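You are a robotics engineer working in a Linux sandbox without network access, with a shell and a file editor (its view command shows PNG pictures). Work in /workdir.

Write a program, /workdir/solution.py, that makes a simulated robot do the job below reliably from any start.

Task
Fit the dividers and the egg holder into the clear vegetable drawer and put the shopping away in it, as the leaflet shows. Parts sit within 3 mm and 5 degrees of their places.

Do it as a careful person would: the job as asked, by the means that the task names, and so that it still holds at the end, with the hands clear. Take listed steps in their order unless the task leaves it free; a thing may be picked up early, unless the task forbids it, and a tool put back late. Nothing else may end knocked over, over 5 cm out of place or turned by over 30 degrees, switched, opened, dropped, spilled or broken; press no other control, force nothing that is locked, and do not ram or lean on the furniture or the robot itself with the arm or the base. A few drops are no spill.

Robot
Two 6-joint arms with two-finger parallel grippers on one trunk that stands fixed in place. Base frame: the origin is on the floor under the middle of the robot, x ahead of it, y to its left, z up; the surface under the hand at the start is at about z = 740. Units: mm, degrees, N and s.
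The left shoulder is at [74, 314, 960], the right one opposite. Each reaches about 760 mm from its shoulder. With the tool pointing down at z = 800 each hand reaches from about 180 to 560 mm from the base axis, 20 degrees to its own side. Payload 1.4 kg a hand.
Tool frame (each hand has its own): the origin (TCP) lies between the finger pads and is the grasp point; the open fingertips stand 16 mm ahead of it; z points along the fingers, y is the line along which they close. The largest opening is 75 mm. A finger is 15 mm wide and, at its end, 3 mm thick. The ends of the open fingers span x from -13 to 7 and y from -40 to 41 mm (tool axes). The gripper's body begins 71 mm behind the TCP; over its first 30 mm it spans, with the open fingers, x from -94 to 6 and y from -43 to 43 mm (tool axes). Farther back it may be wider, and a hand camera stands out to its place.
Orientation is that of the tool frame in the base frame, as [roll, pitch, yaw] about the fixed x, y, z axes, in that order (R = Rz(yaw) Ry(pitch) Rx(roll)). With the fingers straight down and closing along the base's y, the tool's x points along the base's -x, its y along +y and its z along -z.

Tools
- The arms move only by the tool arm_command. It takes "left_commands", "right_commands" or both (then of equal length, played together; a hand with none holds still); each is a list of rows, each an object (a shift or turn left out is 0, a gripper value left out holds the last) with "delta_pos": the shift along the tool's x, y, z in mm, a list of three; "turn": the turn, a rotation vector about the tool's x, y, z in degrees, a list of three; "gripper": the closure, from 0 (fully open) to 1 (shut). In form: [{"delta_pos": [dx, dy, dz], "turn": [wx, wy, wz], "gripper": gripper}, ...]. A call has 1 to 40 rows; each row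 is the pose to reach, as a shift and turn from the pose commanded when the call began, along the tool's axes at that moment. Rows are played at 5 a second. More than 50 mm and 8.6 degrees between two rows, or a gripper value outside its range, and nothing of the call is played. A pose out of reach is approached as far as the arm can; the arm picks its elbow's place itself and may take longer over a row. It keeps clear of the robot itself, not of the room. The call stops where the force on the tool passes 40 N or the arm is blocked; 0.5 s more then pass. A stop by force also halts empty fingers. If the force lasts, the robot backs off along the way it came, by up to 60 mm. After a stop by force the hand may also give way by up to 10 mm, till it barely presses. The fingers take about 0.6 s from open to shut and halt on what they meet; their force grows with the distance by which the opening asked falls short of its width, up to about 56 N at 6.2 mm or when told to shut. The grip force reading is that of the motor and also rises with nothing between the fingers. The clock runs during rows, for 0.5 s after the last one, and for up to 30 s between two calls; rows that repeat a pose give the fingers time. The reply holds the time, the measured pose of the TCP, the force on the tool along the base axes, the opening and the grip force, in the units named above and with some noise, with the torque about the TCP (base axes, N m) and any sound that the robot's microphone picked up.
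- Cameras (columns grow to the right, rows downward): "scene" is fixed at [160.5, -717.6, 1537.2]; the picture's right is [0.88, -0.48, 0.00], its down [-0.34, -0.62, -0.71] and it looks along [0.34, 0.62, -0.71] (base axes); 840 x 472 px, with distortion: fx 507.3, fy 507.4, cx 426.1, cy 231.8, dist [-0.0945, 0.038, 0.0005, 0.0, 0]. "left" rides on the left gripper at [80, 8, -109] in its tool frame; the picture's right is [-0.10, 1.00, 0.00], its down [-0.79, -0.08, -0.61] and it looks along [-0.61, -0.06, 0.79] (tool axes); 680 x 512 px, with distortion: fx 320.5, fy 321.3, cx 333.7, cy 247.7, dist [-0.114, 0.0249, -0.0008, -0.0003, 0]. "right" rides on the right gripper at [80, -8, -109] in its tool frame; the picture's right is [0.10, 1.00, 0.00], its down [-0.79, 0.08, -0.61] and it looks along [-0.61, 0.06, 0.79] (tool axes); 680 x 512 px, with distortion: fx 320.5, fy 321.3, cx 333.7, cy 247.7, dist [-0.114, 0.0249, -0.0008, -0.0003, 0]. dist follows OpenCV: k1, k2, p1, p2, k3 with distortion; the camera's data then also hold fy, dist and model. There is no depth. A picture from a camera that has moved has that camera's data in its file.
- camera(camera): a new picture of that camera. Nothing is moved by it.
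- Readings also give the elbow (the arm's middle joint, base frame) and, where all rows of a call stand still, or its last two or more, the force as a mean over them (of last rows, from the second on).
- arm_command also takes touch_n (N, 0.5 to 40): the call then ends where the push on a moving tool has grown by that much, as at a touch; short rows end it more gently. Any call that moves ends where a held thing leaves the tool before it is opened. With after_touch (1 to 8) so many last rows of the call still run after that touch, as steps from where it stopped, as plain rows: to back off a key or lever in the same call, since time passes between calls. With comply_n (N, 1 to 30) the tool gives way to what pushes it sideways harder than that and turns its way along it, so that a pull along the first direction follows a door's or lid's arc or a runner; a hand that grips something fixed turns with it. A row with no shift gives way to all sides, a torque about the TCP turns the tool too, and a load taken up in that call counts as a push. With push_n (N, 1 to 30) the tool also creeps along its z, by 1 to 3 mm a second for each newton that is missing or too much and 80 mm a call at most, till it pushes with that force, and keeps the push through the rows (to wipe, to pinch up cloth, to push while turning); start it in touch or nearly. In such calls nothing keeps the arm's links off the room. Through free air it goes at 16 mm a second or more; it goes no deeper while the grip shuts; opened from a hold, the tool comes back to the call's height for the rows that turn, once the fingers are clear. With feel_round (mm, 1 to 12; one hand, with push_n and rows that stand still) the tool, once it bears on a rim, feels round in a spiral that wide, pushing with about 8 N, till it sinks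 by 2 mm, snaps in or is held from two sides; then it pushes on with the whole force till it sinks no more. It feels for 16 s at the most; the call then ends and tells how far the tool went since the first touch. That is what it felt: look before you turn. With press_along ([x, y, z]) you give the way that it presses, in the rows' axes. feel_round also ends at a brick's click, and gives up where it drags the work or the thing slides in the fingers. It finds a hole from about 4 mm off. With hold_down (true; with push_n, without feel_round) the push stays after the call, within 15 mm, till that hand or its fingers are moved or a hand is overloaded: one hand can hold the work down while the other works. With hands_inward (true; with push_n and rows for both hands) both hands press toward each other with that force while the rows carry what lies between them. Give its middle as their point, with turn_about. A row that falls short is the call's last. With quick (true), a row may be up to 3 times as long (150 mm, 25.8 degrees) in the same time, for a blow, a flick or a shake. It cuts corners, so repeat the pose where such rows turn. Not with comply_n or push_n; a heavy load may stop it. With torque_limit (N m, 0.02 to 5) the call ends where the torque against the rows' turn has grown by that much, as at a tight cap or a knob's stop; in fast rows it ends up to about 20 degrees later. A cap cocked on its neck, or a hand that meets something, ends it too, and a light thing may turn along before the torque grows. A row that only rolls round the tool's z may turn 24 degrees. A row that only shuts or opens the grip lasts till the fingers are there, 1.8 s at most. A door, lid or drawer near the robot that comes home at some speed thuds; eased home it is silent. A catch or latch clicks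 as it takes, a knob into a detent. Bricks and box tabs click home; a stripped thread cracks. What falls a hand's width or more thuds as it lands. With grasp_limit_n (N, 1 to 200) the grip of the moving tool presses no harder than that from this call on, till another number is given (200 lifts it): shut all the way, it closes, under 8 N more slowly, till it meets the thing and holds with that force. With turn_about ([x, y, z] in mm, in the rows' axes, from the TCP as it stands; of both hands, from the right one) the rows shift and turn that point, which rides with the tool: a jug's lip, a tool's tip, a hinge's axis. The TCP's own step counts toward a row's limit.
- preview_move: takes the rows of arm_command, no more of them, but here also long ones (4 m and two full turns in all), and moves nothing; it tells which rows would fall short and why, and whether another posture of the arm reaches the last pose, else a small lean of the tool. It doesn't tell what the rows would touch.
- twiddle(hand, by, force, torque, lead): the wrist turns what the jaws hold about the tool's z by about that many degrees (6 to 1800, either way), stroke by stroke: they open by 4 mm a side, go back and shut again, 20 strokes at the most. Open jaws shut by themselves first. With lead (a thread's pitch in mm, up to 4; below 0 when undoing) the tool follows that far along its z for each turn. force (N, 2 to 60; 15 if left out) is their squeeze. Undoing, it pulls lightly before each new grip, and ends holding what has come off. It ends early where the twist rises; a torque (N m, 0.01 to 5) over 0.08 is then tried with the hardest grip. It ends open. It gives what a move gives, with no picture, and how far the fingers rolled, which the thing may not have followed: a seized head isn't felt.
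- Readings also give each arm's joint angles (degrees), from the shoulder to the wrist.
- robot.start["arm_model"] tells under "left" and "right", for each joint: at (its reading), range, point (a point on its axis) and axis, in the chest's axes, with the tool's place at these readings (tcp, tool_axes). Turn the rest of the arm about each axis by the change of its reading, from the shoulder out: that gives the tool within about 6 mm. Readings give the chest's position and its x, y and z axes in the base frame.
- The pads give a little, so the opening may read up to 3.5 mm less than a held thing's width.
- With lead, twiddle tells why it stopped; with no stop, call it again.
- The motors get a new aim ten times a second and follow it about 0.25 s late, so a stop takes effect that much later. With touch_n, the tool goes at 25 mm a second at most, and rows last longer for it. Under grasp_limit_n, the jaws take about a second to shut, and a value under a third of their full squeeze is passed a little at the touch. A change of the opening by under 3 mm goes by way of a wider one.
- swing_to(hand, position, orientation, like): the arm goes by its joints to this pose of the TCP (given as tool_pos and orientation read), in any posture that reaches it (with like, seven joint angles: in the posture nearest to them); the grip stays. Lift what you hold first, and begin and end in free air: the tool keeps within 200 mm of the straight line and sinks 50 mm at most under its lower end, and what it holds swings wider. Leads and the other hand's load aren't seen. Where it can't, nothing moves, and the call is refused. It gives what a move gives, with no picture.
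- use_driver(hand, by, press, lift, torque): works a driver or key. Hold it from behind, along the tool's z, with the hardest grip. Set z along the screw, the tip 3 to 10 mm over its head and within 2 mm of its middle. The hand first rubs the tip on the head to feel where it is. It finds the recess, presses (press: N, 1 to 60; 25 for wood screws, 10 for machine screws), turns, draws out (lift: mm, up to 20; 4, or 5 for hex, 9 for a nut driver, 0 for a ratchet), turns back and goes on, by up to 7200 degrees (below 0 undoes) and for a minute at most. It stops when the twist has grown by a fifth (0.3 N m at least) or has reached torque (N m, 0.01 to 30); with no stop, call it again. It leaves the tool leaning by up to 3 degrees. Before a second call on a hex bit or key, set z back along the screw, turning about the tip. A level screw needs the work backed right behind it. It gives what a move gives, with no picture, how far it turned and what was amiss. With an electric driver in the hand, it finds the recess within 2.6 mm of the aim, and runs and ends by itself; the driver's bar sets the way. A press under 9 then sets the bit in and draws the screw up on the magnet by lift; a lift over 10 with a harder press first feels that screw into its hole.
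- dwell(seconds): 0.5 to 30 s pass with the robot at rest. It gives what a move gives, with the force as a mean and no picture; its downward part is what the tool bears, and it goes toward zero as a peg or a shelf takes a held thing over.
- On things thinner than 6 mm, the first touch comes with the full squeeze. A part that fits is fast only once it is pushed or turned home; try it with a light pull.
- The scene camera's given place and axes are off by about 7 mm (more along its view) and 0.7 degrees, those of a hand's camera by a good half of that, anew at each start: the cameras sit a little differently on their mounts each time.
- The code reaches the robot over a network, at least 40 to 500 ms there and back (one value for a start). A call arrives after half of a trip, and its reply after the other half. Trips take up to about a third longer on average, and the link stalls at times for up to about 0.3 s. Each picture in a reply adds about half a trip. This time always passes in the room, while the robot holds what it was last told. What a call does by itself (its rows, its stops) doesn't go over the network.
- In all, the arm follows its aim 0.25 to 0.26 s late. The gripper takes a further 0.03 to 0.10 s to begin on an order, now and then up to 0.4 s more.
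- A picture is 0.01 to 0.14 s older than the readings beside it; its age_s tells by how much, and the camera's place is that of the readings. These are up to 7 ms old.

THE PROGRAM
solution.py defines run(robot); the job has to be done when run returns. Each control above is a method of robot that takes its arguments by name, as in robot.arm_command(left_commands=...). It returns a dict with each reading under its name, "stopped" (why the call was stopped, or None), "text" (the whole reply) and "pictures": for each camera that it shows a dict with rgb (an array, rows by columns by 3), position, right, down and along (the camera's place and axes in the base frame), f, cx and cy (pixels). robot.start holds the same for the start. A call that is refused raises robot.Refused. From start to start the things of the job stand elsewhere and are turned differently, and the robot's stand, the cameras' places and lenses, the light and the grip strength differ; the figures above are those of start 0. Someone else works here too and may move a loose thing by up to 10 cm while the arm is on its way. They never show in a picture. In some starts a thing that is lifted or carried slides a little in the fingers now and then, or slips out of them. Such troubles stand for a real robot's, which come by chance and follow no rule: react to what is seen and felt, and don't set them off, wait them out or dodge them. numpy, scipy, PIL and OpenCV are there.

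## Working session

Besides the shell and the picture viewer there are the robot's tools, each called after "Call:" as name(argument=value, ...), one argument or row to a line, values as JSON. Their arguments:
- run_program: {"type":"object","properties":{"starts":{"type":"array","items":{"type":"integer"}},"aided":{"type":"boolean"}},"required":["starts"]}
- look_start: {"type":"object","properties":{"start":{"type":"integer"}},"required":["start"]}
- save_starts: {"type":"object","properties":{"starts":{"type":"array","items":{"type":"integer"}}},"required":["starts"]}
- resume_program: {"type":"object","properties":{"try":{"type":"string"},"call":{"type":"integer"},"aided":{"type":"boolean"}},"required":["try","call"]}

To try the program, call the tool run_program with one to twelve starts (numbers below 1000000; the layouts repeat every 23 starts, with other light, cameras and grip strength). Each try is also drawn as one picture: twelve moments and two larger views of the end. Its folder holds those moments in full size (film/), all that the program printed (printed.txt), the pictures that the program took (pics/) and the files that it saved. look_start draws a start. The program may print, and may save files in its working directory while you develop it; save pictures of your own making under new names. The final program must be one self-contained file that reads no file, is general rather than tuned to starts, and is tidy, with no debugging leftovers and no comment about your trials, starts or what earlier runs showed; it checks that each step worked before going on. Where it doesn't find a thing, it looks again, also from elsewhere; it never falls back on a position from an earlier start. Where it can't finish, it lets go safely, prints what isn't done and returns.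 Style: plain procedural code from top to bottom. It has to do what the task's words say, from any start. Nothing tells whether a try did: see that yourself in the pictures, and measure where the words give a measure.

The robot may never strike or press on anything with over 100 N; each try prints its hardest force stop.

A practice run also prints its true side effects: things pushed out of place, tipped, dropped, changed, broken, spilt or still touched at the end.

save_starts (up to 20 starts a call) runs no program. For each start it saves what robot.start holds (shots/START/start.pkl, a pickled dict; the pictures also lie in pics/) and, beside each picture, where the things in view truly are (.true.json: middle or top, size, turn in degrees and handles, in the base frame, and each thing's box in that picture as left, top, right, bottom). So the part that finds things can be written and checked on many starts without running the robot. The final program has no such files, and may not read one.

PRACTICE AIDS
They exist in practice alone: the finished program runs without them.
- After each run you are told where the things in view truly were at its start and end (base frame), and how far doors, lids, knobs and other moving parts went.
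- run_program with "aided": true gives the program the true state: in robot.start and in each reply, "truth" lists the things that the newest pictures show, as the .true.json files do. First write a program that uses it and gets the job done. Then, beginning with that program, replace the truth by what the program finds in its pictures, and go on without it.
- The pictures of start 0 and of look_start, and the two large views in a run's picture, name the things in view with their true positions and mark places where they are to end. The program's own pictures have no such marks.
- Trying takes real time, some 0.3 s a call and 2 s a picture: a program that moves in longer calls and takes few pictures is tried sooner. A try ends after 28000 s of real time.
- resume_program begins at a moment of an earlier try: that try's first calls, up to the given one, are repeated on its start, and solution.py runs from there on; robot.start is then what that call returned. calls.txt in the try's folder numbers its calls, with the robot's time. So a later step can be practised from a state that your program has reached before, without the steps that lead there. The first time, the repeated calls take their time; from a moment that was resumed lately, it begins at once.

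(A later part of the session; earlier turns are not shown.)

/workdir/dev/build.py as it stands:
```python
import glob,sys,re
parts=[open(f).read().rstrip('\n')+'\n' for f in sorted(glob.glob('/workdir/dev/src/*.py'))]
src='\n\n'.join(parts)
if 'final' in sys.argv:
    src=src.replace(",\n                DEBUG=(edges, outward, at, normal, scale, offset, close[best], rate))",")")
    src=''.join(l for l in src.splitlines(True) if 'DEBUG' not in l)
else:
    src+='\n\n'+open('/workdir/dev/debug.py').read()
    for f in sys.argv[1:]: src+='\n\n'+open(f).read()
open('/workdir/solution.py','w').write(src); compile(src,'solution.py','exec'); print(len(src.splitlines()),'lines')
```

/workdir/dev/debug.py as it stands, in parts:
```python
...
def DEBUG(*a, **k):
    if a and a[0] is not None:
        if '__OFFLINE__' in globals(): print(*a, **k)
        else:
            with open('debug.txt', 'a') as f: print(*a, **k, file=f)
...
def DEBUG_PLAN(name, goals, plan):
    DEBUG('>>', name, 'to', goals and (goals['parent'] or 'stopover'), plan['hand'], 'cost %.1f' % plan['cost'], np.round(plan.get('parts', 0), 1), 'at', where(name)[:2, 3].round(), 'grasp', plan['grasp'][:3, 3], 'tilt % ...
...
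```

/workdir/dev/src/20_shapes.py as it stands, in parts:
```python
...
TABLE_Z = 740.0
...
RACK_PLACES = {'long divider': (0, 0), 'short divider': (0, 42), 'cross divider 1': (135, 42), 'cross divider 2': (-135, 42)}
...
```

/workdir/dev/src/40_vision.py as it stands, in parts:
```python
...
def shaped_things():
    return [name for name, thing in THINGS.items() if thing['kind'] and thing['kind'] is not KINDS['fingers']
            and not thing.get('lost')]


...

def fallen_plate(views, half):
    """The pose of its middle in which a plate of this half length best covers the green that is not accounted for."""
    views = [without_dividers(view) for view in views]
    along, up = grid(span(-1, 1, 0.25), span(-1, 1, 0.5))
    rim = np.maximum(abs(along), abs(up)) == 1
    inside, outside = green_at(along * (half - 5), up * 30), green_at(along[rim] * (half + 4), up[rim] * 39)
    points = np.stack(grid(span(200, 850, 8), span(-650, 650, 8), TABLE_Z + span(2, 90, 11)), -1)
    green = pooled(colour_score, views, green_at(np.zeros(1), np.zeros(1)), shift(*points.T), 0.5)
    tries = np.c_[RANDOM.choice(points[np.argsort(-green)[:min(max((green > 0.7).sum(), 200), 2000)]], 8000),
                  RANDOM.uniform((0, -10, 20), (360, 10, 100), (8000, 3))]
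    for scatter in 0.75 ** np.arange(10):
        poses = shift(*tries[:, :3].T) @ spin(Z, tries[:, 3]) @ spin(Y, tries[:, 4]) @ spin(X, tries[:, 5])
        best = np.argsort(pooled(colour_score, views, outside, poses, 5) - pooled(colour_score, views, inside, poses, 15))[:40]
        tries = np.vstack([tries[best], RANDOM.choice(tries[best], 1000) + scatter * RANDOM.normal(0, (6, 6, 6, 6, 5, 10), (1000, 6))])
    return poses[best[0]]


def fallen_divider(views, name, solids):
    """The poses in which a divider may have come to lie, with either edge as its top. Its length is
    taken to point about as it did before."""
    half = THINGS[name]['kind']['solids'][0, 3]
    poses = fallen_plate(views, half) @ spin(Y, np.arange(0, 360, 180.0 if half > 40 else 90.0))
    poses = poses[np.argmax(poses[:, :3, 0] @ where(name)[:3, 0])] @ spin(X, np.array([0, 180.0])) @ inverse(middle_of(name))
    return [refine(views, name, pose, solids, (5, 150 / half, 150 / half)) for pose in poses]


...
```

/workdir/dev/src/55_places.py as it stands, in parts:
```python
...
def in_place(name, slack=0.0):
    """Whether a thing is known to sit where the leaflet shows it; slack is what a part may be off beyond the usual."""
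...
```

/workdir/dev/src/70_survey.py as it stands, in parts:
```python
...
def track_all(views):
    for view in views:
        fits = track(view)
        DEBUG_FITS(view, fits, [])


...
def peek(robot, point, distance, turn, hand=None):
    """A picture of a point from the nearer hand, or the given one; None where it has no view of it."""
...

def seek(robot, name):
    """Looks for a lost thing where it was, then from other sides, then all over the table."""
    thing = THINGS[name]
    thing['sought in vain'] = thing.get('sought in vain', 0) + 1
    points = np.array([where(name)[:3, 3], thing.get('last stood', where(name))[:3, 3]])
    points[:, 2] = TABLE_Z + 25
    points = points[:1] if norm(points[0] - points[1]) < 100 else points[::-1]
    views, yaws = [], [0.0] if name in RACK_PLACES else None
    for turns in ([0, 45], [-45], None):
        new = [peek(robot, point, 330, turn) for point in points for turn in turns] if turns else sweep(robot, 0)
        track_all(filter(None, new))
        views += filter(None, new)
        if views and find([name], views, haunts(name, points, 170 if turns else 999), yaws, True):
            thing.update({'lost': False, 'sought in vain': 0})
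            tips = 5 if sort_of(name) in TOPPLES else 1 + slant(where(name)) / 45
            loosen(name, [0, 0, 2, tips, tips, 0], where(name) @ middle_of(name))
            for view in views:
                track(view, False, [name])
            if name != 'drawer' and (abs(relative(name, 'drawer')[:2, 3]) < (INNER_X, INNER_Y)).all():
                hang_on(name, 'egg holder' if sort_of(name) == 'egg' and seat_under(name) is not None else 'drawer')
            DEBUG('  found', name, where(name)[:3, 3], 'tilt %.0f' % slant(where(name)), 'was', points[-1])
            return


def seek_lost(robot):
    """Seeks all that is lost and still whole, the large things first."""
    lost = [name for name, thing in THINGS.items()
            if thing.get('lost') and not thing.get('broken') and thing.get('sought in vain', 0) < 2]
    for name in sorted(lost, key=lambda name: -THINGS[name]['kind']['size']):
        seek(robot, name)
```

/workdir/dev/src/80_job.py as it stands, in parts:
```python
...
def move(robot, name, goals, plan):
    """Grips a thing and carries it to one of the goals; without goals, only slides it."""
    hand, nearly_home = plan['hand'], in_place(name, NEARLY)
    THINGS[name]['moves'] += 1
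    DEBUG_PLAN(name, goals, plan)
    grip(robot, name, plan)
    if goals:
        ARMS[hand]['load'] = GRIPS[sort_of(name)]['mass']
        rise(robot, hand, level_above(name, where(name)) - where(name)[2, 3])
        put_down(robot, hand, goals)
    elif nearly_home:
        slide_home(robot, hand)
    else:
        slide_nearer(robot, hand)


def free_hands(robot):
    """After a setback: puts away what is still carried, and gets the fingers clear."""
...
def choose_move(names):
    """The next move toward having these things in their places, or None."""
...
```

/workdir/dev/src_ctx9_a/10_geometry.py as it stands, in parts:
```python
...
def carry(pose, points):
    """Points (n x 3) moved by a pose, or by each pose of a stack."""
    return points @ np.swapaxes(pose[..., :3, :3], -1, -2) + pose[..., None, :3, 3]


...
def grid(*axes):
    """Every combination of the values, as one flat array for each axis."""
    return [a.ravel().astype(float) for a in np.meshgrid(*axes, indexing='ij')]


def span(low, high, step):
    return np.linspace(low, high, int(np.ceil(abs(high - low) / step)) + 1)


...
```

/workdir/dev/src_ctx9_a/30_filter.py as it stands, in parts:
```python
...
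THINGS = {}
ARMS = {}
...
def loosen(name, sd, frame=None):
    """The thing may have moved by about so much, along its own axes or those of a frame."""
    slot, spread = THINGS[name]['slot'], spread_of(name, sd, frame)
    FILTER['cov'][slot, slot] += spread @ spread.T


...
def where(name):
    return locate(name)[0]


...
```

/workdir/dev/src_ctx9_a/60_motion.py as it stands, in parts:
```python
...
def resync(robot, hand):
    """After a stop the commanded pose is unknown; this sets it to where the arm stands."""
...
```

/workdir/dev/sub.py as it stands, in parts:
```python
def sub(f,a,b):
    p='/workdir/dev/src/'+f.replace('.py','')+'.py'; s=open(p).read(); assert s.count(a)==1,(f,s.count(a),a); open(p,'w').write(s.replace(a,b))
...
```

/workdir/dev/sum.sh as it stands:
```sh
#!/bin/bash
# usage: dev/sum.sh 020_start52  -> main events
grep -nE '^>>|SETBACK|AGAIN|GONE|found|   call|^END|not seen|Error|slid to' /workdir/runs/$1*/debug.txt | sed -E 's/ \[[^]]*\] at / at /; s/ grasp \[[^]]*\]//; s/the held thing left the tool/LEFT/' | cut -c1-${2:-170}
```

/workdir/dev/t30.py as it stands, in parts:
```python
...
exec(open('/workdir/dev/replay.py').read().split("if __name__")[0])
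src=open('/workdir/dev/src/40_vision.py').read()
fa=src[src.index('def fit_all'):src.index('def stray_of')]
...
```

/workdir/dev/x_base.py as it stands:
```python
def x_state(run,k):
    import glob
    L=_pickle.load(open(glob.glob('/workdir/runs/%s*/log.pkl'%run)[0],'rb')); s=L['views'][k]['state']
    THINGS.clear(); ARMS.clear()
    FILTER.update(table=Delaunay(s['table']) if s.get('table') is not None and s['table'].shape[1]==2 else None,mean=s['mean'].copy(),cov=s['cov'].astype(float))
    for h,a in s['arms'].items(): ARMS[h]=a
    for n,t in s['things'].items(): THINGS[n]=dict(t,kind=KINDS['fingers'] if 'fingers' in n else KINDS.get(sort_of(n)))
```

```bash
cd /workdir; cat dev/src/20_shapes.py | sed -n 1,305p
```

```text
# ---------------------------------------------------------------- what the things look like
# A thing's frame lies in the middle of its underside, x along its length and z up.
# The drawer's x points away from its handle.

TABLE_Z = 740.0

# Ranges of log brightness, red against blue, and green, each relative to the table's wood.
COLOURS = {
    'clear': [(-0.3, 1.0), (-0.75, -0.3), (-0.08, 0.08)],
    'green': [(-0.4, 1.2), (-0.8, -0.25), (0.13, 0.45)],
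    'white': [(0.3, 1.6), (-0.75, -0.4), (-0.08, 0.06)],
    'paper': [(0.4, 1.7), (-0.7, -0.3), (-0.05, 0.08)],
    'shell': [(-0.3, 0.9), (-0.12, 0.3), (-0.05, 0.07)],
    'lit shell': [(0.3, 0.9), (-0.12, 0.25), (-0.05, 0.07)],
    'orange': [(-0.6, 0.9), (0.55, 2.8), (0.0, 0.9)],
    'peel': [(-1.0, 0.9), (0.2, 2.8), (-0.2, 0.9)],
    'cream': [(0.0, 1.6), (-0.55, -0.12), (-0.02, 0.2)],
    'pale': [(0.55, 1.6), (-0.55, -0.2), (0.0, 0.1)],
    'leaf': [(0.2, 1.4), (-0.35, 0.1), (0.11, 0.3)],
    'pulp': [(-0.2, 0.85), (-0.45, -0.15), (-0.04, 0.06)],
    'blue': [(-0.5, 0.8), (-2.0, -0.9), (-0.15, 0.12)],
    'bottle': [(-0.5, 1.5), (-2.0, -0.3), (-0.15, 0.12)],
    'label': [(-0.4, 0.9), (-0.45, 0.2), (-0.7, -0.12)],
    'wrapper': [(-0.4, 1.6), (-0.55, 0.2), (-0.7, 0.2)],
    'dark': [(-2.0, -0.15), (-0.8, -0.1), (-0.12, 0.06)],
}
COLOUR = {name: k for k, name in enumerate(COLOURS)}
COLOUR_RANGE = np.array(list(COLOURS.values()), np.float32)
COLOUR_SOFT = np.array([0.2, 0.08, 0.035], np.float32)


def edge_rows(points, first, second, colour, one_sided=False, radius=0.0):
    """Edge samples: the point, the normals of the two faces that meet there, the colour, whether
    the edge counts only while its first face is turned to the camera, and how it is rounded."""
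    points, first, second = (a.reshape(-1, 3) for a in np.broadcast_arrays(points, first, second))
    return np.c_[points - radius * (first + second), first, second,
                 np.tile([COLOUR[colour], one_sided, radius], (len(points), 1))]


def box_edges(half, centre, colour, radii=(0, 0, 0), keep=lambda first, second: True, one_sided=False):
    """Edges of a box. radii: of its lower, upright and upper edges; keep chooses by the faces' normals."""
    half, faces, rows = np.array(half, float), [Y, -Y, X, -X, Z, -Z], []
    for k, first in enumerate(faces):
        for second in faces[k // 2 * 2 + 2:]:
            if keep(first, second):
                along = np.cross(first, second) * half
                count = int(np.ceil(norm(along) / 1.7))
                steps = (np.arange(count)[:, None] + 0.5) / count * 2 - 1
                points = centre + (first + second) * half + steps * along
                rows.append(edge_rows(points, first, second, colour, one_sided, radii[int(second[2]) + 1]))
    return np.vstack(rows)


def skin_edges(rings, colour):
    """Edges of a mesh given as a stack of rings that run anticlockwise about the stack's way."""
    beside = np.roll(rings, -1, 1)
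    face = unit(np.cross(beside[1:] - rings[:-1], rings[1:] - beside[:-1]))
    return np.vstack([edge_rows((rings[1:] + rings[:-1]) / 2, np.roll(face, 1, 1), face, colour),
                      edge_rows((rings + beside)[1:-1] / 2, face[:-1], face[1:], colour)])


def lathe(profile, count=28, squareness=2.0):
    """Rings about z from a profile of (radius, z), with long stretches divided."""
    profile = np.array(profile, float)
    parts = [np.linspace(a, b, int(abs(b[1] - a[1]) / 5) + 1, endpoint=False)
             for a, b in zip(profile, profile[1:])]
    radius, z = np.vstack(parts + [profile[-1]]).T
    angle = np.arange(count) * 2 * np.pi / count
    ring = np.c_[np.cos(angle), np.sin(angle)]
    ring /= (abs(ring) ** squareness).sum(1, keepdims=True) ** (1 / squareness)
    return np.dstack([radius[:, None, None] * ring, np.tile(z[:, None], count)])


def oval(radius, half_height, squareness, taper=0.0):
    """Profile of a superellipse that stands on z = 0 and narrows upward by taper."""
    angle = np.linspace(-np.pi / 2, np.pi / 2, 19)
    out, up = np.cos(angle), np.sin(angle)
    scale = (abs(out) ** squareness + abs(up) ** squareness) ** (-1 / squareness)
    return np.c_[radius * out * scale * (1 - taper * up * scale), half_height * (1 + up * scale)]


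def tray_edges(half_length, half_width, top, sheet, holes, hole_radius, colour):
    """A sheet with round holes that stands on a leg along each long side."""
    rows = [box_edges((half_length, half_width, sheet / 2), (0, 0, top - sheet / 2), colour,
                      keep=lambda first, second: second[2] > 0 or first[1] == 0),
            box_edges((half_length, half_width, top / 2), (0, 0, top / 2), colour,
                      keep=lambda first, second: second[2] <= 0 and first[1] != 0, one_sided=True)]
    ring = spin(Z, np.arange(0, 360, 12.0))[:, :3, 0]
    for x, y in holes:
        rows.append(edge_rows((x, y, top) + hole_radius * ring, Z, -ring, colour))
        rows.append(edge_rows((x, y, top - sheet) + hole_radius * ring, -Z, -ring, colour))
    return np.vstack(rows)


def solid(half, centre, corner=0.0, rounding=0.0):
    """A box with rounded corners (seen from above) and rounded top and bottom edges."""
    return [*centre, *half, corner, rounding]


def solid_distance(solids, points):
    """Signed distance from points, given relative to each solid's middle."""
    corner, rounding = solids[..., 6], solids[..., 7]
    beyond = abs(points) - solids[..., 3:6]

    def rounded(a, b, radius):
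        a, b = a + radius, b + radius
        return np.hypot(np.maximum(a, 0), np.maximum(b, 0)) + np.minimum(np.maximum(a, b), 0) - radius

    return rounded(rounded(beyond[..., 0], beyond[..., 1], corner), beyond[..., 2], rounding)


def kind_of(edges, solids, spots, period=0, rough=0.2):
    """spots: points on it with the colour that they show, the first one on its z axis.
    period: the turn about z after which it looks the same (0: it is round).
    rough: how far its true outline may lie from the edges."""
    edges, solids = np.vstack(edges), np.array(solids, float)
    spots = np.array([(*point, COLOUR[colour]) for point, colour in spots], float)
    around = solids[0, :2] + (solids[0, 3:5] + 15) * np.delete(np.stack(grid([-1, 0, 1], [-1, 0, 1]), -1), 4, 0)
    return dict(edges=edges, solids=solids, period=period, rough=rough, size=norm(edges[:, :2]).max(), spots=spots,
                around=np.c_[around, np.tile(spots[0, 2:], (8, 1))])


def divider_kind(length, ribs=()):
    """A plate whose ends draw in toward its lower edge."""
    edges = box_edges((length / 2 - 0.4, 2, 34.6), (0, 0, 35), 'green')
    edges[:, 0] *= 1 - np.interp(edges[:, 2], [0, 17], [6 / length, 0])
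    solids = [solid((length / 2, 2, 35), (0, 0, 35))] + [solid((5.6, 3, 30), (x, 5 * side, 30)) for x, side in ribs]
    spots = [((x * length, 0, 55), 'green') for x in (0, -0.4, -0.2, 0.2, 0.4)]
    return kind_of([edges], solids, spots, 360 if ribs else 180)


def drawer_kind():
    handle = ((5.6, 79.4, 8.6), (-126, 0, 73.8))
    edges = [box_edges((119.7, 190, 42.2), (0, 0, 42.2), 'clear', (2.2, 5.4, 0)), box_edges(*handle, 'white', (0.5, 0.5, 0.5))]
    solids = [solid((120, 190, 1.5), (0, 0, 1.5)), solid(*handle)]
    for side in (1, -1):
        solids += [solid((1.5, 190, 42.5), (118.5 * side, 0, 42.5)), solid((120, 1.5, 42.5), (0, 188.5 * side, 42.5)),
                   solid((5.6, 3, 33.5), (LONG_SLOT, 184 * side, 33.5)),
                   solid((3, 5.6, 33.5), (-114, CROSS_SLOT * side, 33.5))]
    solids.append(solid((3, 5.6, 33.5), (114, SHORT_SLOT, 33.5)))
    spots = [((x, y, 20), 'clear') for x, y in zip(*grid([0, -100, 100], [0, -165, 165]))]
    return kind_of(edges, solids, spots, 360)


def holder_kind():
    tab = ((19.5, 1.7, 14), (0, 0, 35.3))
    edges = [tray_edges(71.2, 53, 21.5, 0.8, HOLDER_HOLES, 18, 'white'),
             box_edges(*tab, 'white', keep=lambda first, second: second[2] >= 0)]
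    spots = [((x, y, 22), 'white') for x, y in zip(*grid([0, -64, -30, 30, 64], [0]))]
    spots += [((x, y, 22), 'white') for x, y in zip(*grid([-23, 23], [-45, 45]))]
    return kind_of(edges, [solid((71, 53, 11), (0, 0, 11)), solid(*tab)], spots, 180)


def carton_kind():
    spots = [((x, y, 22), 'pulp') for x, y in [(0, 0), *zip(*grid([-90, -33, 33, 90], [-54, 0, 54]))]]
    return kind_of([tray_edges(98.1, 62, 21.2, 1.3, CARTON_HOLES, 18.1, 'pulp')], [solid((98, 62, 11), (0, 0, 11))], spots, 180)


def leaflet_kind():
    """A board that leans back from its lower edge, which is the frame's y axis."""
    tipped = spin(Y, 30.0)
    edges = box_edges((1, 210, 150), (1, 0, 155), 'paper')
    edges = edges[edges[:, 2] < 160]
    edges[:, :9] = (edges[:, :9].reshape(-1, 3) @ tipped[:3, :3].T).reshape(-1, 9)
    steps = [solid((12, 210, 13), tipped[:3, 2] * up + 8 * X) for up in span(13, 340, 28)]
    spots = [(tipped[:3, 2] * up + y * Y, 'paper') for y, up in zip(*grid([0, -203, 203], [6, 90]))]
    return kind_of([edges], [solid((95, 210, 2), (95, 0, 2))] + steps, spots, 360)


def round_kind(profile, colour, solids, spots, rough):
    return kind_of([skin_edges(lathe(profile), colour)], solids, spots, 0, rough)


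def lying(rings, height):
    """Rings about z laid along x at a height."""
    return rings[..., [2, 0, 1]] + height * Z


LONG_SLOT, SHORT_SLOT, CROSS_SLOT = 42.0, -51.0, 62.5
HOLDER_HOLES = list(zip(*grid([-47, 0, 47], [-27, 27])))
CARTON_HOLES = list(zip(*grid([-66, 0, 66], [-33, 33])))
BOTTLE = [(0, 0), (14, 0), (19.2, 3), (19.2, 47.6), (13, 63.5), (13, 69)]
CAP = [(13, 68), (13, 72.3), (0, 72.3)]
RADISH = [(0, -89.2), (12.3, -86.3), (18.3, -74.8), (23.7, -50), (25.8, -19), (26.2, 14), (25.1, 48), (22.5, 69),
          (17.9, 80.6), (7.6, 84.4), (6.6, 89.2), (0, 89.2)]
CAKE = [(0, -61.9), (11.9, -61.4), (19, -57.4), (24.2, -48), (25, -30), (25, 30), (24.2, 48), (19, 57.4), (11.9, 61.4), (0, 61.9)]
RACK_FLOOR = 4.5
RACK_PLACES = {'long divider': (0, 0), 'short divider': (0, 42), 'cross divider 1': (135, 42), 'cross divider 2': (-135, 42)}

KINDS = {
    'drawer': drawer_kind(),
    'long divider': divider_kind(370, [(CROSS_SLOT, 1), (-CROSS_SLOT, 1), (SHORT_SLOT, -1)]),
    'short divider': divider_kind(69),
    'cross divider': divider_kind(153),
    'egg holder': holder_kind(),
    'carton': carton_kind(),
    'leaflet': leaflet_kind(),
    'egg': round_kind(oval(21.1, 26.4, 2.13, 0.165) + (0, 1.6), 'shell',
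                      [solid((21.5, 21.5, 23.5), (0, 0, 24), 21.5, 21.5), solid((17, 17, 17), (0, 0, 38), 17, 17)],
                      [((0, 0, 36), 'lit shell'), ((0, 0, 46), 'lit shell')], 0.3),
    'mandarin': round_kind(oval(25.7, 18.5, 3.3, 0.03) + (0, 2.1), 'peel', [solid((26.3, 26.3, 20), (0, 0, 20), 26.3, 14)],
                           [((x, y, 25), 'orange') for x, y in [(0, 0), *zip(*grid([-12, 12], [-12, 12]))]], 0.9),
    'bottle': kind_of([skin_edges(lathe(BOTTLE), 'bottle'), skin_edges(lathe(CAP), 'bottle')],
                      [solid((19.5, 19.5, 26), (0, 0, 26), 19.5, 2), solid((14, 14, 10), (0, 0, 62), 14, 1)],
                      [((0, 0, 72), 'blue'), ((0, 0, 55), 'bottle'), ((0, 0, 30), 'bottle')]),
    'rice cake': kind_of([skin_edges(lying(lathe(CAKE, 28, 3.2) * (1, 0.68, 1), 18.6), 'cream')],
                         [solid((62, 25, 18), (0, 0, 18), 18, 12)],
                         [((0, 0, 26), 'wrapper')] + [((x, y, 26), 'pale') for x, y in zip(*grid([-44, 44], [-8, 8]))]
                         + [((x, y, 34), 'label') for x, y in zip(*grid([-6, 6], [-12, 12]))], 180, 0.6),
    'radish': kind_of([skin_edges(lying(lathe(RADISH), 24.8), 'cream')], [solid((90, 26, 25), (0, 0, 25), 25, 25)],
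                      [((x, 0, 30), 'pale') for x in (0, -70, -35, 30)] + [((72, 0, 30), 'leaf')], 360, 0.8),
}
# What can topple: how high its middle then lies, and by how much it may be tipped.
TOPPLES = {'egg': (22.5, [30, 60, 88]), 'bottle': (19.2, [90])}


def sort_of(name):
    """Things of one kind are told apart by a number after its name."""
    return name.rstrip(' 123456')


def middle_of(name):
    """The middle of a thing's body in its own frame, as a shift."""
    return shift(*KINDS[sort_of(name)]['solids'][0, :3])


def toppled(name, tilt, yaw):
    """A thing tipped over toward a heading, in the frame of the place under its middle."""
    return shift(0, 0, TOPPLES[sort_of(name)][0]) @ spin(Z, yaw) @ spin(Y, tilt) @ inverse(middle_of(name))


def rack_kind():
    """The rack is known by the dividers that stand in it; its frame lies under the long one."""
    edges, spots = [], []
    for name, (x, y) in RACK_PLACES.items():
        kind = KINDS[sort_of(name)]
        edges.append(kind['edges'][kind['edges'][:, 2] > 25] + np.r_[x, y, RACK_FLOOR, np.zeros(9)])
        spots += [(spot[:3] + (x, y, RACK_FLOOR), 'green') for spot in kind['spots']]
    return kind_of(edges, [solid((220, 35, 11), (0, 21, 11))], spots, 360)


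KINDS['rack'] = rack_kind()

# A finger, by tool z: where its far edge is (tool x) and how thick it is.
FINGER = np.array([(-66, -98, 23), (-54, -98, 23), (-50, -80, 22), (-42, -62, 19), (-30, -43, 14.5), (-20, -36.5, 10.3),
                   (-10, -30.2, 6.3), (0, -23.9, 4.45), (8, -18.2, 3.1), (16, -10.9, 1.5)], float)
FINGER_NEAR = 6.5
PAD = 1.3


def finger_corners(z):
    """The corners of a shut finger's cross-sections."""
    far, thick = (np.interp(z, FINGER[:, 0], FINGER[:, k]) for k in (1, 2))
    near, inner, outer = FINGER_NEAR + 0 * z, PAD + 0 * z, PAD + thick
    return np.array([(near, inner, z), (near, outer, z), (far, outer, z), (far, inner, z)]).transpose(2, 0, 1)


def fingers_kind():
    """The open fingers, whose outline tells where a hand's camera sits."""
    rings = finger_corners(span(-30, 16, 2)) + FULL_OPEN / 2 * Y
    one = np.vstack([skin_edges(rings, 'dark')[:4 * (len(rings) - 1)], edge_rows(rings[-1, :2].mean(0), X, Z, 'dark')])
    return dict(edges=np.vstack([one, one * np.r_[np.tile([1, -1, 1], 3), 1, 1, 1]]), size=FULL_OPEN / 2, rough=0.2)


KINDS['fingers'] = fingers_kind()


def finger_points():
    """Points along a finger's edges and on its back, close enough that no wall fits between them."""
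    edges = finger_corners(np.r_[span(16, -30, 3.3), span(-32, -54, 2), -60, -68])
    points = [edges[:, 1], edges[:, 2], edges[::2, 0], edges[::2, 3]]
    for corners in finger_corners(np.r_[16, 10, 2, -8, -18, -28, -38, -46, -54, -68]):
        points.append(np.linspace(corners[1], corners[2], 7)[1:-1])
    return np.vstack(points)


def body_balls():
    """The gripper's rail, motor and camera, as balls (tool x, y, z and radius)."""
    camera = carry(shift(88.5, 0, -120) @ spin(Y, -37.7), np.stack(grid([-7, 7], [-14, 0, 14], [-7, 7]), -1))
    parts = [(*grid(span(-86, -5, 17), span(-32, 32, 17), [-79]), 14), (*grid([-44], [0], [-105, -125, -145, -165]), 32),
             (*grid(span(-10, 74, 12), [0], [-123]), 9), (*camera.T, 7)]
    return np.vstack([np.stack(np.broadcast_arrays(*part), -1) for part in parts])


FINGER_POINTS, BODY_BALLS = finger_points(), body_balls()


def hand_balls(opening):
    """The whole hand at an opening, as balls in the tool frame."""
    finger = np.c_[FINGER_POINTS + opening / 2 * Y, np.zeros(len(FINGER_POINTS))]
    return np.vstack([finger, finger * (1, -1, 1, 1), BODY_BALLS])


def arm_balls(hand, q):
    """The arm's links as balls in the base frame; q may be a stack."""
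    at = [link[..., :3, 3] for link in arm_links(hand, q)[0]]
    balls = []
    for start, end, radius, count in [(at[0] - 70 * Z, at[1], 50, 2), (at[1], at[2], 45, 7), (at[2], at[3], 48, 7),
                                      (at[3], at[4], 42, 3)]:
        for share in np.linspace(0, 1, count):
            centre = start + share * (end - start)
            balls.append(np.concatenate([centre, np.full(centre.shape[:-1] + (1,), radius)], -1))
    return np.stack(balls, -2)
```

```bash
cd /workdir; cp -r dev/src dev/src_ctx10_a; cat > /tmp/e1.py <<'EOF'
exec(open('/workdir/dev/sub.py').read())
sub('70_survey','''def seek(robot, name):''','''def look_at_ends(robot, name):
    """Only its ends tell where the long divider is along its length."""
    loosen(name, [12, 0, 0, 0, 0, 0])
    for end in carry(where(name), np.array([[-170.0, 0, 35], [170, 0, 35]])):
        track_all(filter(None, [peek(robot, end, 280, 0)]))


def seek(robot, name):''')
sub('70_survey','''            if name != 'drawer' and (abs''','''            if name == 'long divider':
                look_at_ends(robot, name)
            if name != 'drawer' and (abs''')
sub('40_vision','''def fallen_plate(views, half):
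    """The pose of its middle in which a plate of this half length best covers the green that is not accounted for."""''','''def fallen_plate(views, half, x, y):
    """The pose of its middle in which a plate of this half length best covers the green around a spot
    that is not accounted for."""''')
sub('40_vision','''grid(span(200, 850, 8), span(-650, 650, 8), TABLE_Z + span(2, 90, 11))''','''grid(x + span(-180, 180, 6), y + span(-180, 180, 6), TABLE_Z + span(2, 90, 11))''')
sub('40_vision','''poses = fallen_plate(views, half) @''','''poses = fallen_plate(views, half, *where(name)[:2, 3]) @''')
sub('80_job','''    THINGS[name]['moves'] += 1
    DEBUG_PLAN''','''    THINGS[name]['moves'] += 2 if name in RACK_PLACES else 1
    DEBUG_PLAN''')
EOF
python3 /tmp/e1.py; grep -n camera runs/026_start106/calls.txt | sed -n 37,43p; bash dev/sum.sh 026_start106 | head -20; cat dev/sub.py
```

```text
120:120 200.6 s camera
128:128 216.7 s camera
130:130 218.7 s camera
142:142 241.7 s camera
145:145 245.5 s camera
148:148 250.8 s camera
152:152 260.3 s camera
45:>> long divider to drawer left cost 0.7 at [290.  67.] tilt 40 call 35 view 16
68:>> short divider to drawer right cost 0.5 at [248.  67.] tilt 35 call 60 view 27
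89:>> cross divider 2 to drawer left cost 0.1 at [248. -68.] tilt 10 call 83 view 37
94:   call 94 t 226.8 stopped in row 10 (left hand): LEFT; the commanded pose is now the measured one []
95:SETBACK the left arm stopped: stopped in row 10 (left hand): LEFT; the commanded pose is now the measured one
118:>> cross divider 1 to drawer left cost 0.1 at [249. 202.] tilt 10 call 138 view 58
135:AGAIN the cross divider 1 does not go down
188:END {'cross divider 2': False, 'egg holder': np.False_, 'radish 1': np.False_, 'rice cake 1': np.False_, 'rice cake 2': np.False_, 'bottle 1': np.False_, 'bottle 2': 
def sub(f,a,b):
    p='/workdir/dev/src/'+f.replace('.py','')+'.py'; s=open(p).read(); assert s.count(a)==1,(f,s.count(a),a); open(p,'w').write(s.replace(a,b))
def between_defs(f,a,b,new):
    p='/workdir/dev/src/'+f.replace('.py','')+'.py'; s=open(p).read(); i=s.index(a); j=s.index(b,i+1) if b else len(s); open(p,'w').write(s[:i]+new+s[j:])
```

```bash
cd /workdir; cat > dev/x_fall.py <<'EOF'
def _run(robot):
    x_state('026_start106',39)
    for hand in ARMS: resync(robot,hand)
    name='cross divider 2'
    for _ in range(2):
        try:
            free_hands(robot); seek_lost(robot)
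            if name not in shaped_things() or in_place(name): break
            choice=choose_move([name])
            if not choice: print('no choice'); break
            move(robot,*choice)
        except (Setback, robot.Refused) as s:
            print('setback',s); DEBUG('SETBACK',s)
    print(in_place(name))
EOF
python3 dev/build.py dev/x_base.py dev/x_fall.py
```

```text
2565 lines
```

Call:
resume_program(
  try="026_start106",
  call=142,
  aided=true,
)

```text
start 106: the program ran to its end; ended at 330 s after 53 calls; force stops 0; side effects: none; picture: runs/028_start106/film.png
truly, at the start (base frame, mm): vegetable drawer middle [492.0, 29.0, 782.0], turned -87.0 degrees; long divider middle [290.0, 67.0, 780.0], turned -89.0 degrees; cross divider middle [247.0, 201.0, 780.0], turned -89.0 degrees; cross divider middle [250.0, -69.0, 780.0], turned -89.0 degrees; short divider middle [248.0, 66.0, 780.0], turned -89.0 degrees; egg holder middle [362.0, 371.0, 765.0], turned -1.0 degrees; brown egg middle [658.0, 453.0, 768.0], turned 116.0 degrees; brown egg middle [636.0, 280.0, 768.0], turned -172.0 degrees; brown egg middle [338.0, 495.0, 768.0], turned -88.0 degrees; brown egg middle [659.0, 349.0, 768.0], turned -13.0 degrees; brown egg middle [555.0, 376.0, 779.0], turned -94.0 degrees; brown egg middle [510.0, 546.0, 768.0], turned 49.0 degrees; mandarin middle [522.0, -237.0, 760.0], turned -22.0 degrees; mandarin middle [603.0, -216.0, 760.0], turned -12.0 degrees; mandarin middle [614.0, -347.0, 760.0], turned 144.0 degrees; mandarin middle [479.0, -332.0, 760.0], turned -152.0 degrees
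truly, at the end (base frame, mm): vegetable drawer middle [492.0, 29.0, 782.0], turned -87.0 degrees; long divider middle [540.0, 31.0, 779.0], turned -87.0 degrees; cross divider middle [247.0, 201.0, 780.0], turned -89.0 degrees; cross divider middle [464.0, -36.0, 779.0], turned -177.0 degrees; short divider middle [582.0, -18.0, 779.0], turned -176.0 degrees; egg holder middle [362.0, 371.0, 765.0], turned -1.0 degrees; brown egg middle [658.0, 453.0, 768.0], turned 116.0 degrees; brown egg middle [636.0, 280.0, 768.0], turned -172.0 degrees; brown egg middle [338.0, 495.0, 768.0], turned -88.0 degrees; brown egg middle [659.0, 349.0, 768.0], turned -13.0 degrees; brown egg middle [555.0, 376.0, 779.0], turned -94.0 degrees; brown egg middle [510.0, 546.0, 768.0], turned 49.0 degrees; mandarin middle [522.0, -237.0, 760.0], turned -22.0 degrees; mandarin middle [603.0, -216.0, 760.0], turned -12.0 degrees; mandarin middle [614.0, -347.0, 760.0], turned 144.0 degrees; mandarin middle [479.0, -332.0, 760.0], turned -152.0 degrees
True
cpu 4 s, 139 MB, calls 37, views 14
```

```bash
cd /workdir; cut -c1-220 runs/028_start106/debug.txt
```

```text
  v0 r: 
  v1 r: 
cross divider 2 0.75(239,-60,766,86,t90) 0.68(309,-64,766,86,t91) 0.27(247,-79,744,89,t0) 0.22(247,-55,744,89,t0)
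  found cross divider 2 [239.8  -60.57 765.65] tilt 91 was [246.81 -67.83 765.  ]
   edge grip left 9.99812065920027 12.0 0.0 12.0
   edge grip right 10.440726380561717 12.0 0.0 12.0
>> cross divider 2 to drawer left cost 10.0 0 at [240. -61.] grasp [-10.  12.  35.] tilt 90 call 4 view 2
  v2 l: drar=0.80/2.4/117
  strays {'mandarin 3': np.float64(0.53)}
  v3 l: drar=0.72/1.9/106
  v4 l: drar=0.77/1.7/78 !ric2=0.08/0.0/12
   pinch is off by [ 2.76  0.05 -1.76  0.5   0.25 -0.1 ] before [ 2.68  0.06 -1.25  0.24  0.3  -0.09]
   at grasp, miss [ 2.68  0.06 -1.25  0.24  0.3  -0.09] opening 75.0
   gripped 69.4 miss [ 1.5  -2.08 -1.27  0.44  0.28  0.09]
  v5 l: drar=0.76/1.5/115 cro2=0.91/0.9/87
   hand over at [343.    34.33 926.96] top [ 0.17 -0.62  0.77] grasp [28.07  0.   57.48] given [-7.33 14.24 34.99] pick 0.4 [ 70.  15. 135. -22. 144. -95.] [ 32.  16.  94.  35.  41. -24.]
  v6 l: drar=0.76/4.0/109 cro2=0.86/0.8/91
  v7 r: drar=0.72/1.2/85 cro2=0.79/2.0/48
   taker, miss [ 0.25 -0.11  0.17 -0.07  0.04 -0.15]
   taker gripped 3.1 miss [ 0.94  1.09  0.58 -0.39  0.1   0.25]
  v8 r: drar=0.85/1.5/126
  v9 l: drar=0.59/1.5/151 cro2=0.81/1.5/79
   slid [-0.78  0.01  1.14  0.    0.29 -0.11] doubt [0.43 0.31 0.43 0.15 0.3  0.18] cost 0.0 ['right', 'left'] True
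  v10 l: drar=0.61/0.6/154 cro2=0.83/1.1/80
   stage 88 off [ 0.13 -0.9  -1.39  0.13 -0.29 -0.86] doubt [0.42 0.44 0.39 0.14 0.28 0.18] True
  v11 l: drar=0.62/0.8/171 cro2=0.76/1.2/77
   stage 72 off [-0.63 -0.43 -2.87 -0.63 -0.65 -2.03] doubt [0.45 0.53 0.42 0.14 0.29 0.18] True
  v12 l: drar=0.62/0.4/167 cro2=0.76/0.9/69
   stage 45 off [1.13 0.31 0.75 1.13 0.28 0.77] doubt [0.51 0.57 0.47 0.14 0.32 0.18] True
   at release, miss [-0.91  0.5  -1.72 -0.03 -0.19  0.08]
  v13 l: drar=0.62/0.2/166 !shor=0.30/0.3/13
   ends [ 0.6  -0.25  0.36  0.21  0.05  0.01] in drawer [-37.67 -63.07   3.36] True
END {'cross divider 1': np.False_, 'egg holder': np.False_, 'radish 1': np.False_, 'rice cake 1': np.False_, 'rice cake 2': np.False_, 'bottle 1': np.False_, 'bottle 2': np.False_, 'mandarin 1': np.False_, 'mandarin 2': 
```

View /workdir/runs/028_start106/film.png

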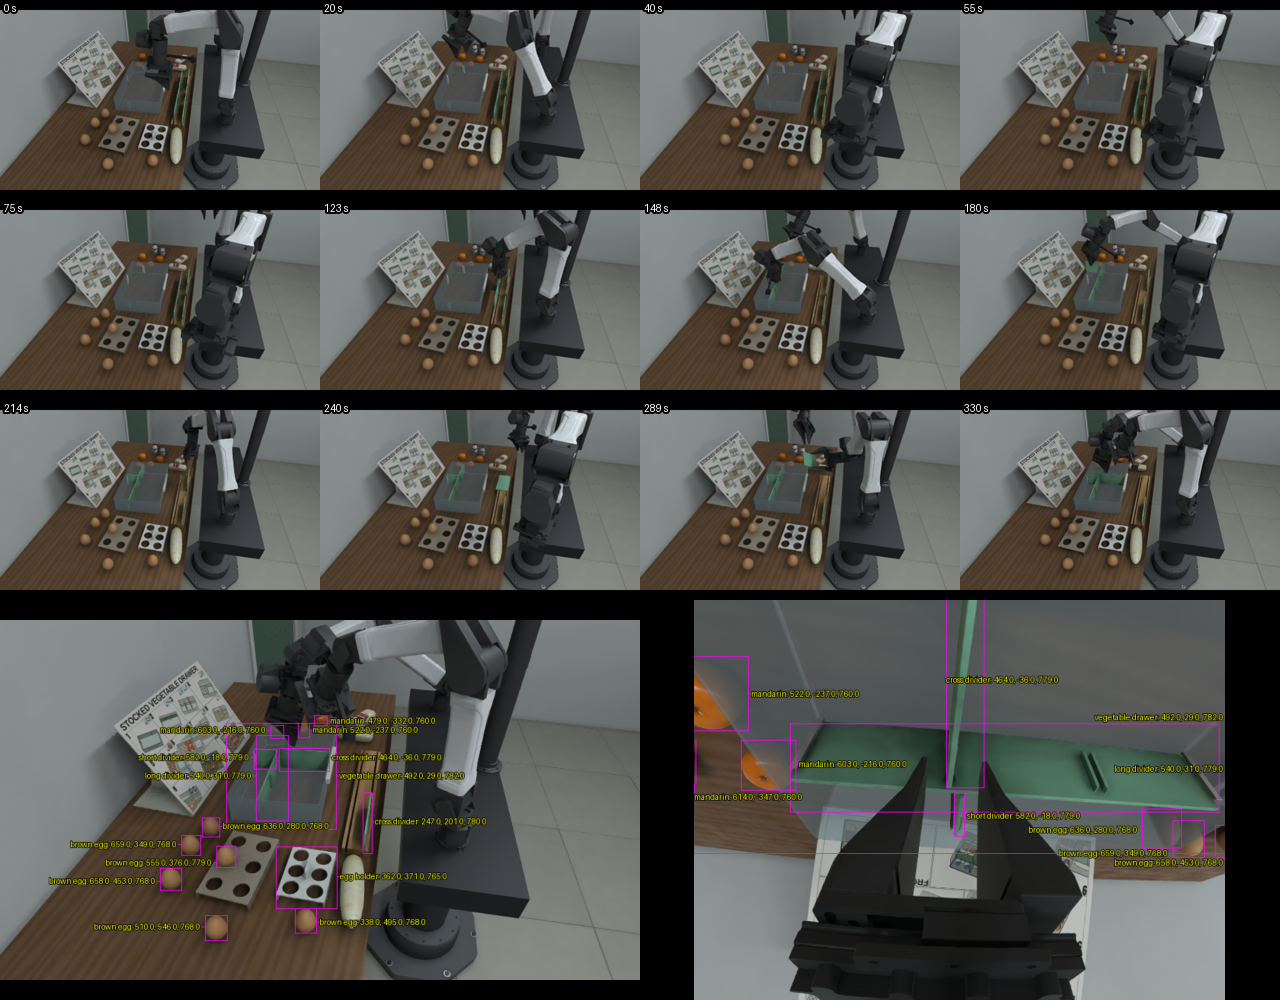

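```bash
cd /workdir; python3 dev/build.py
```

```text
2540 lines
```

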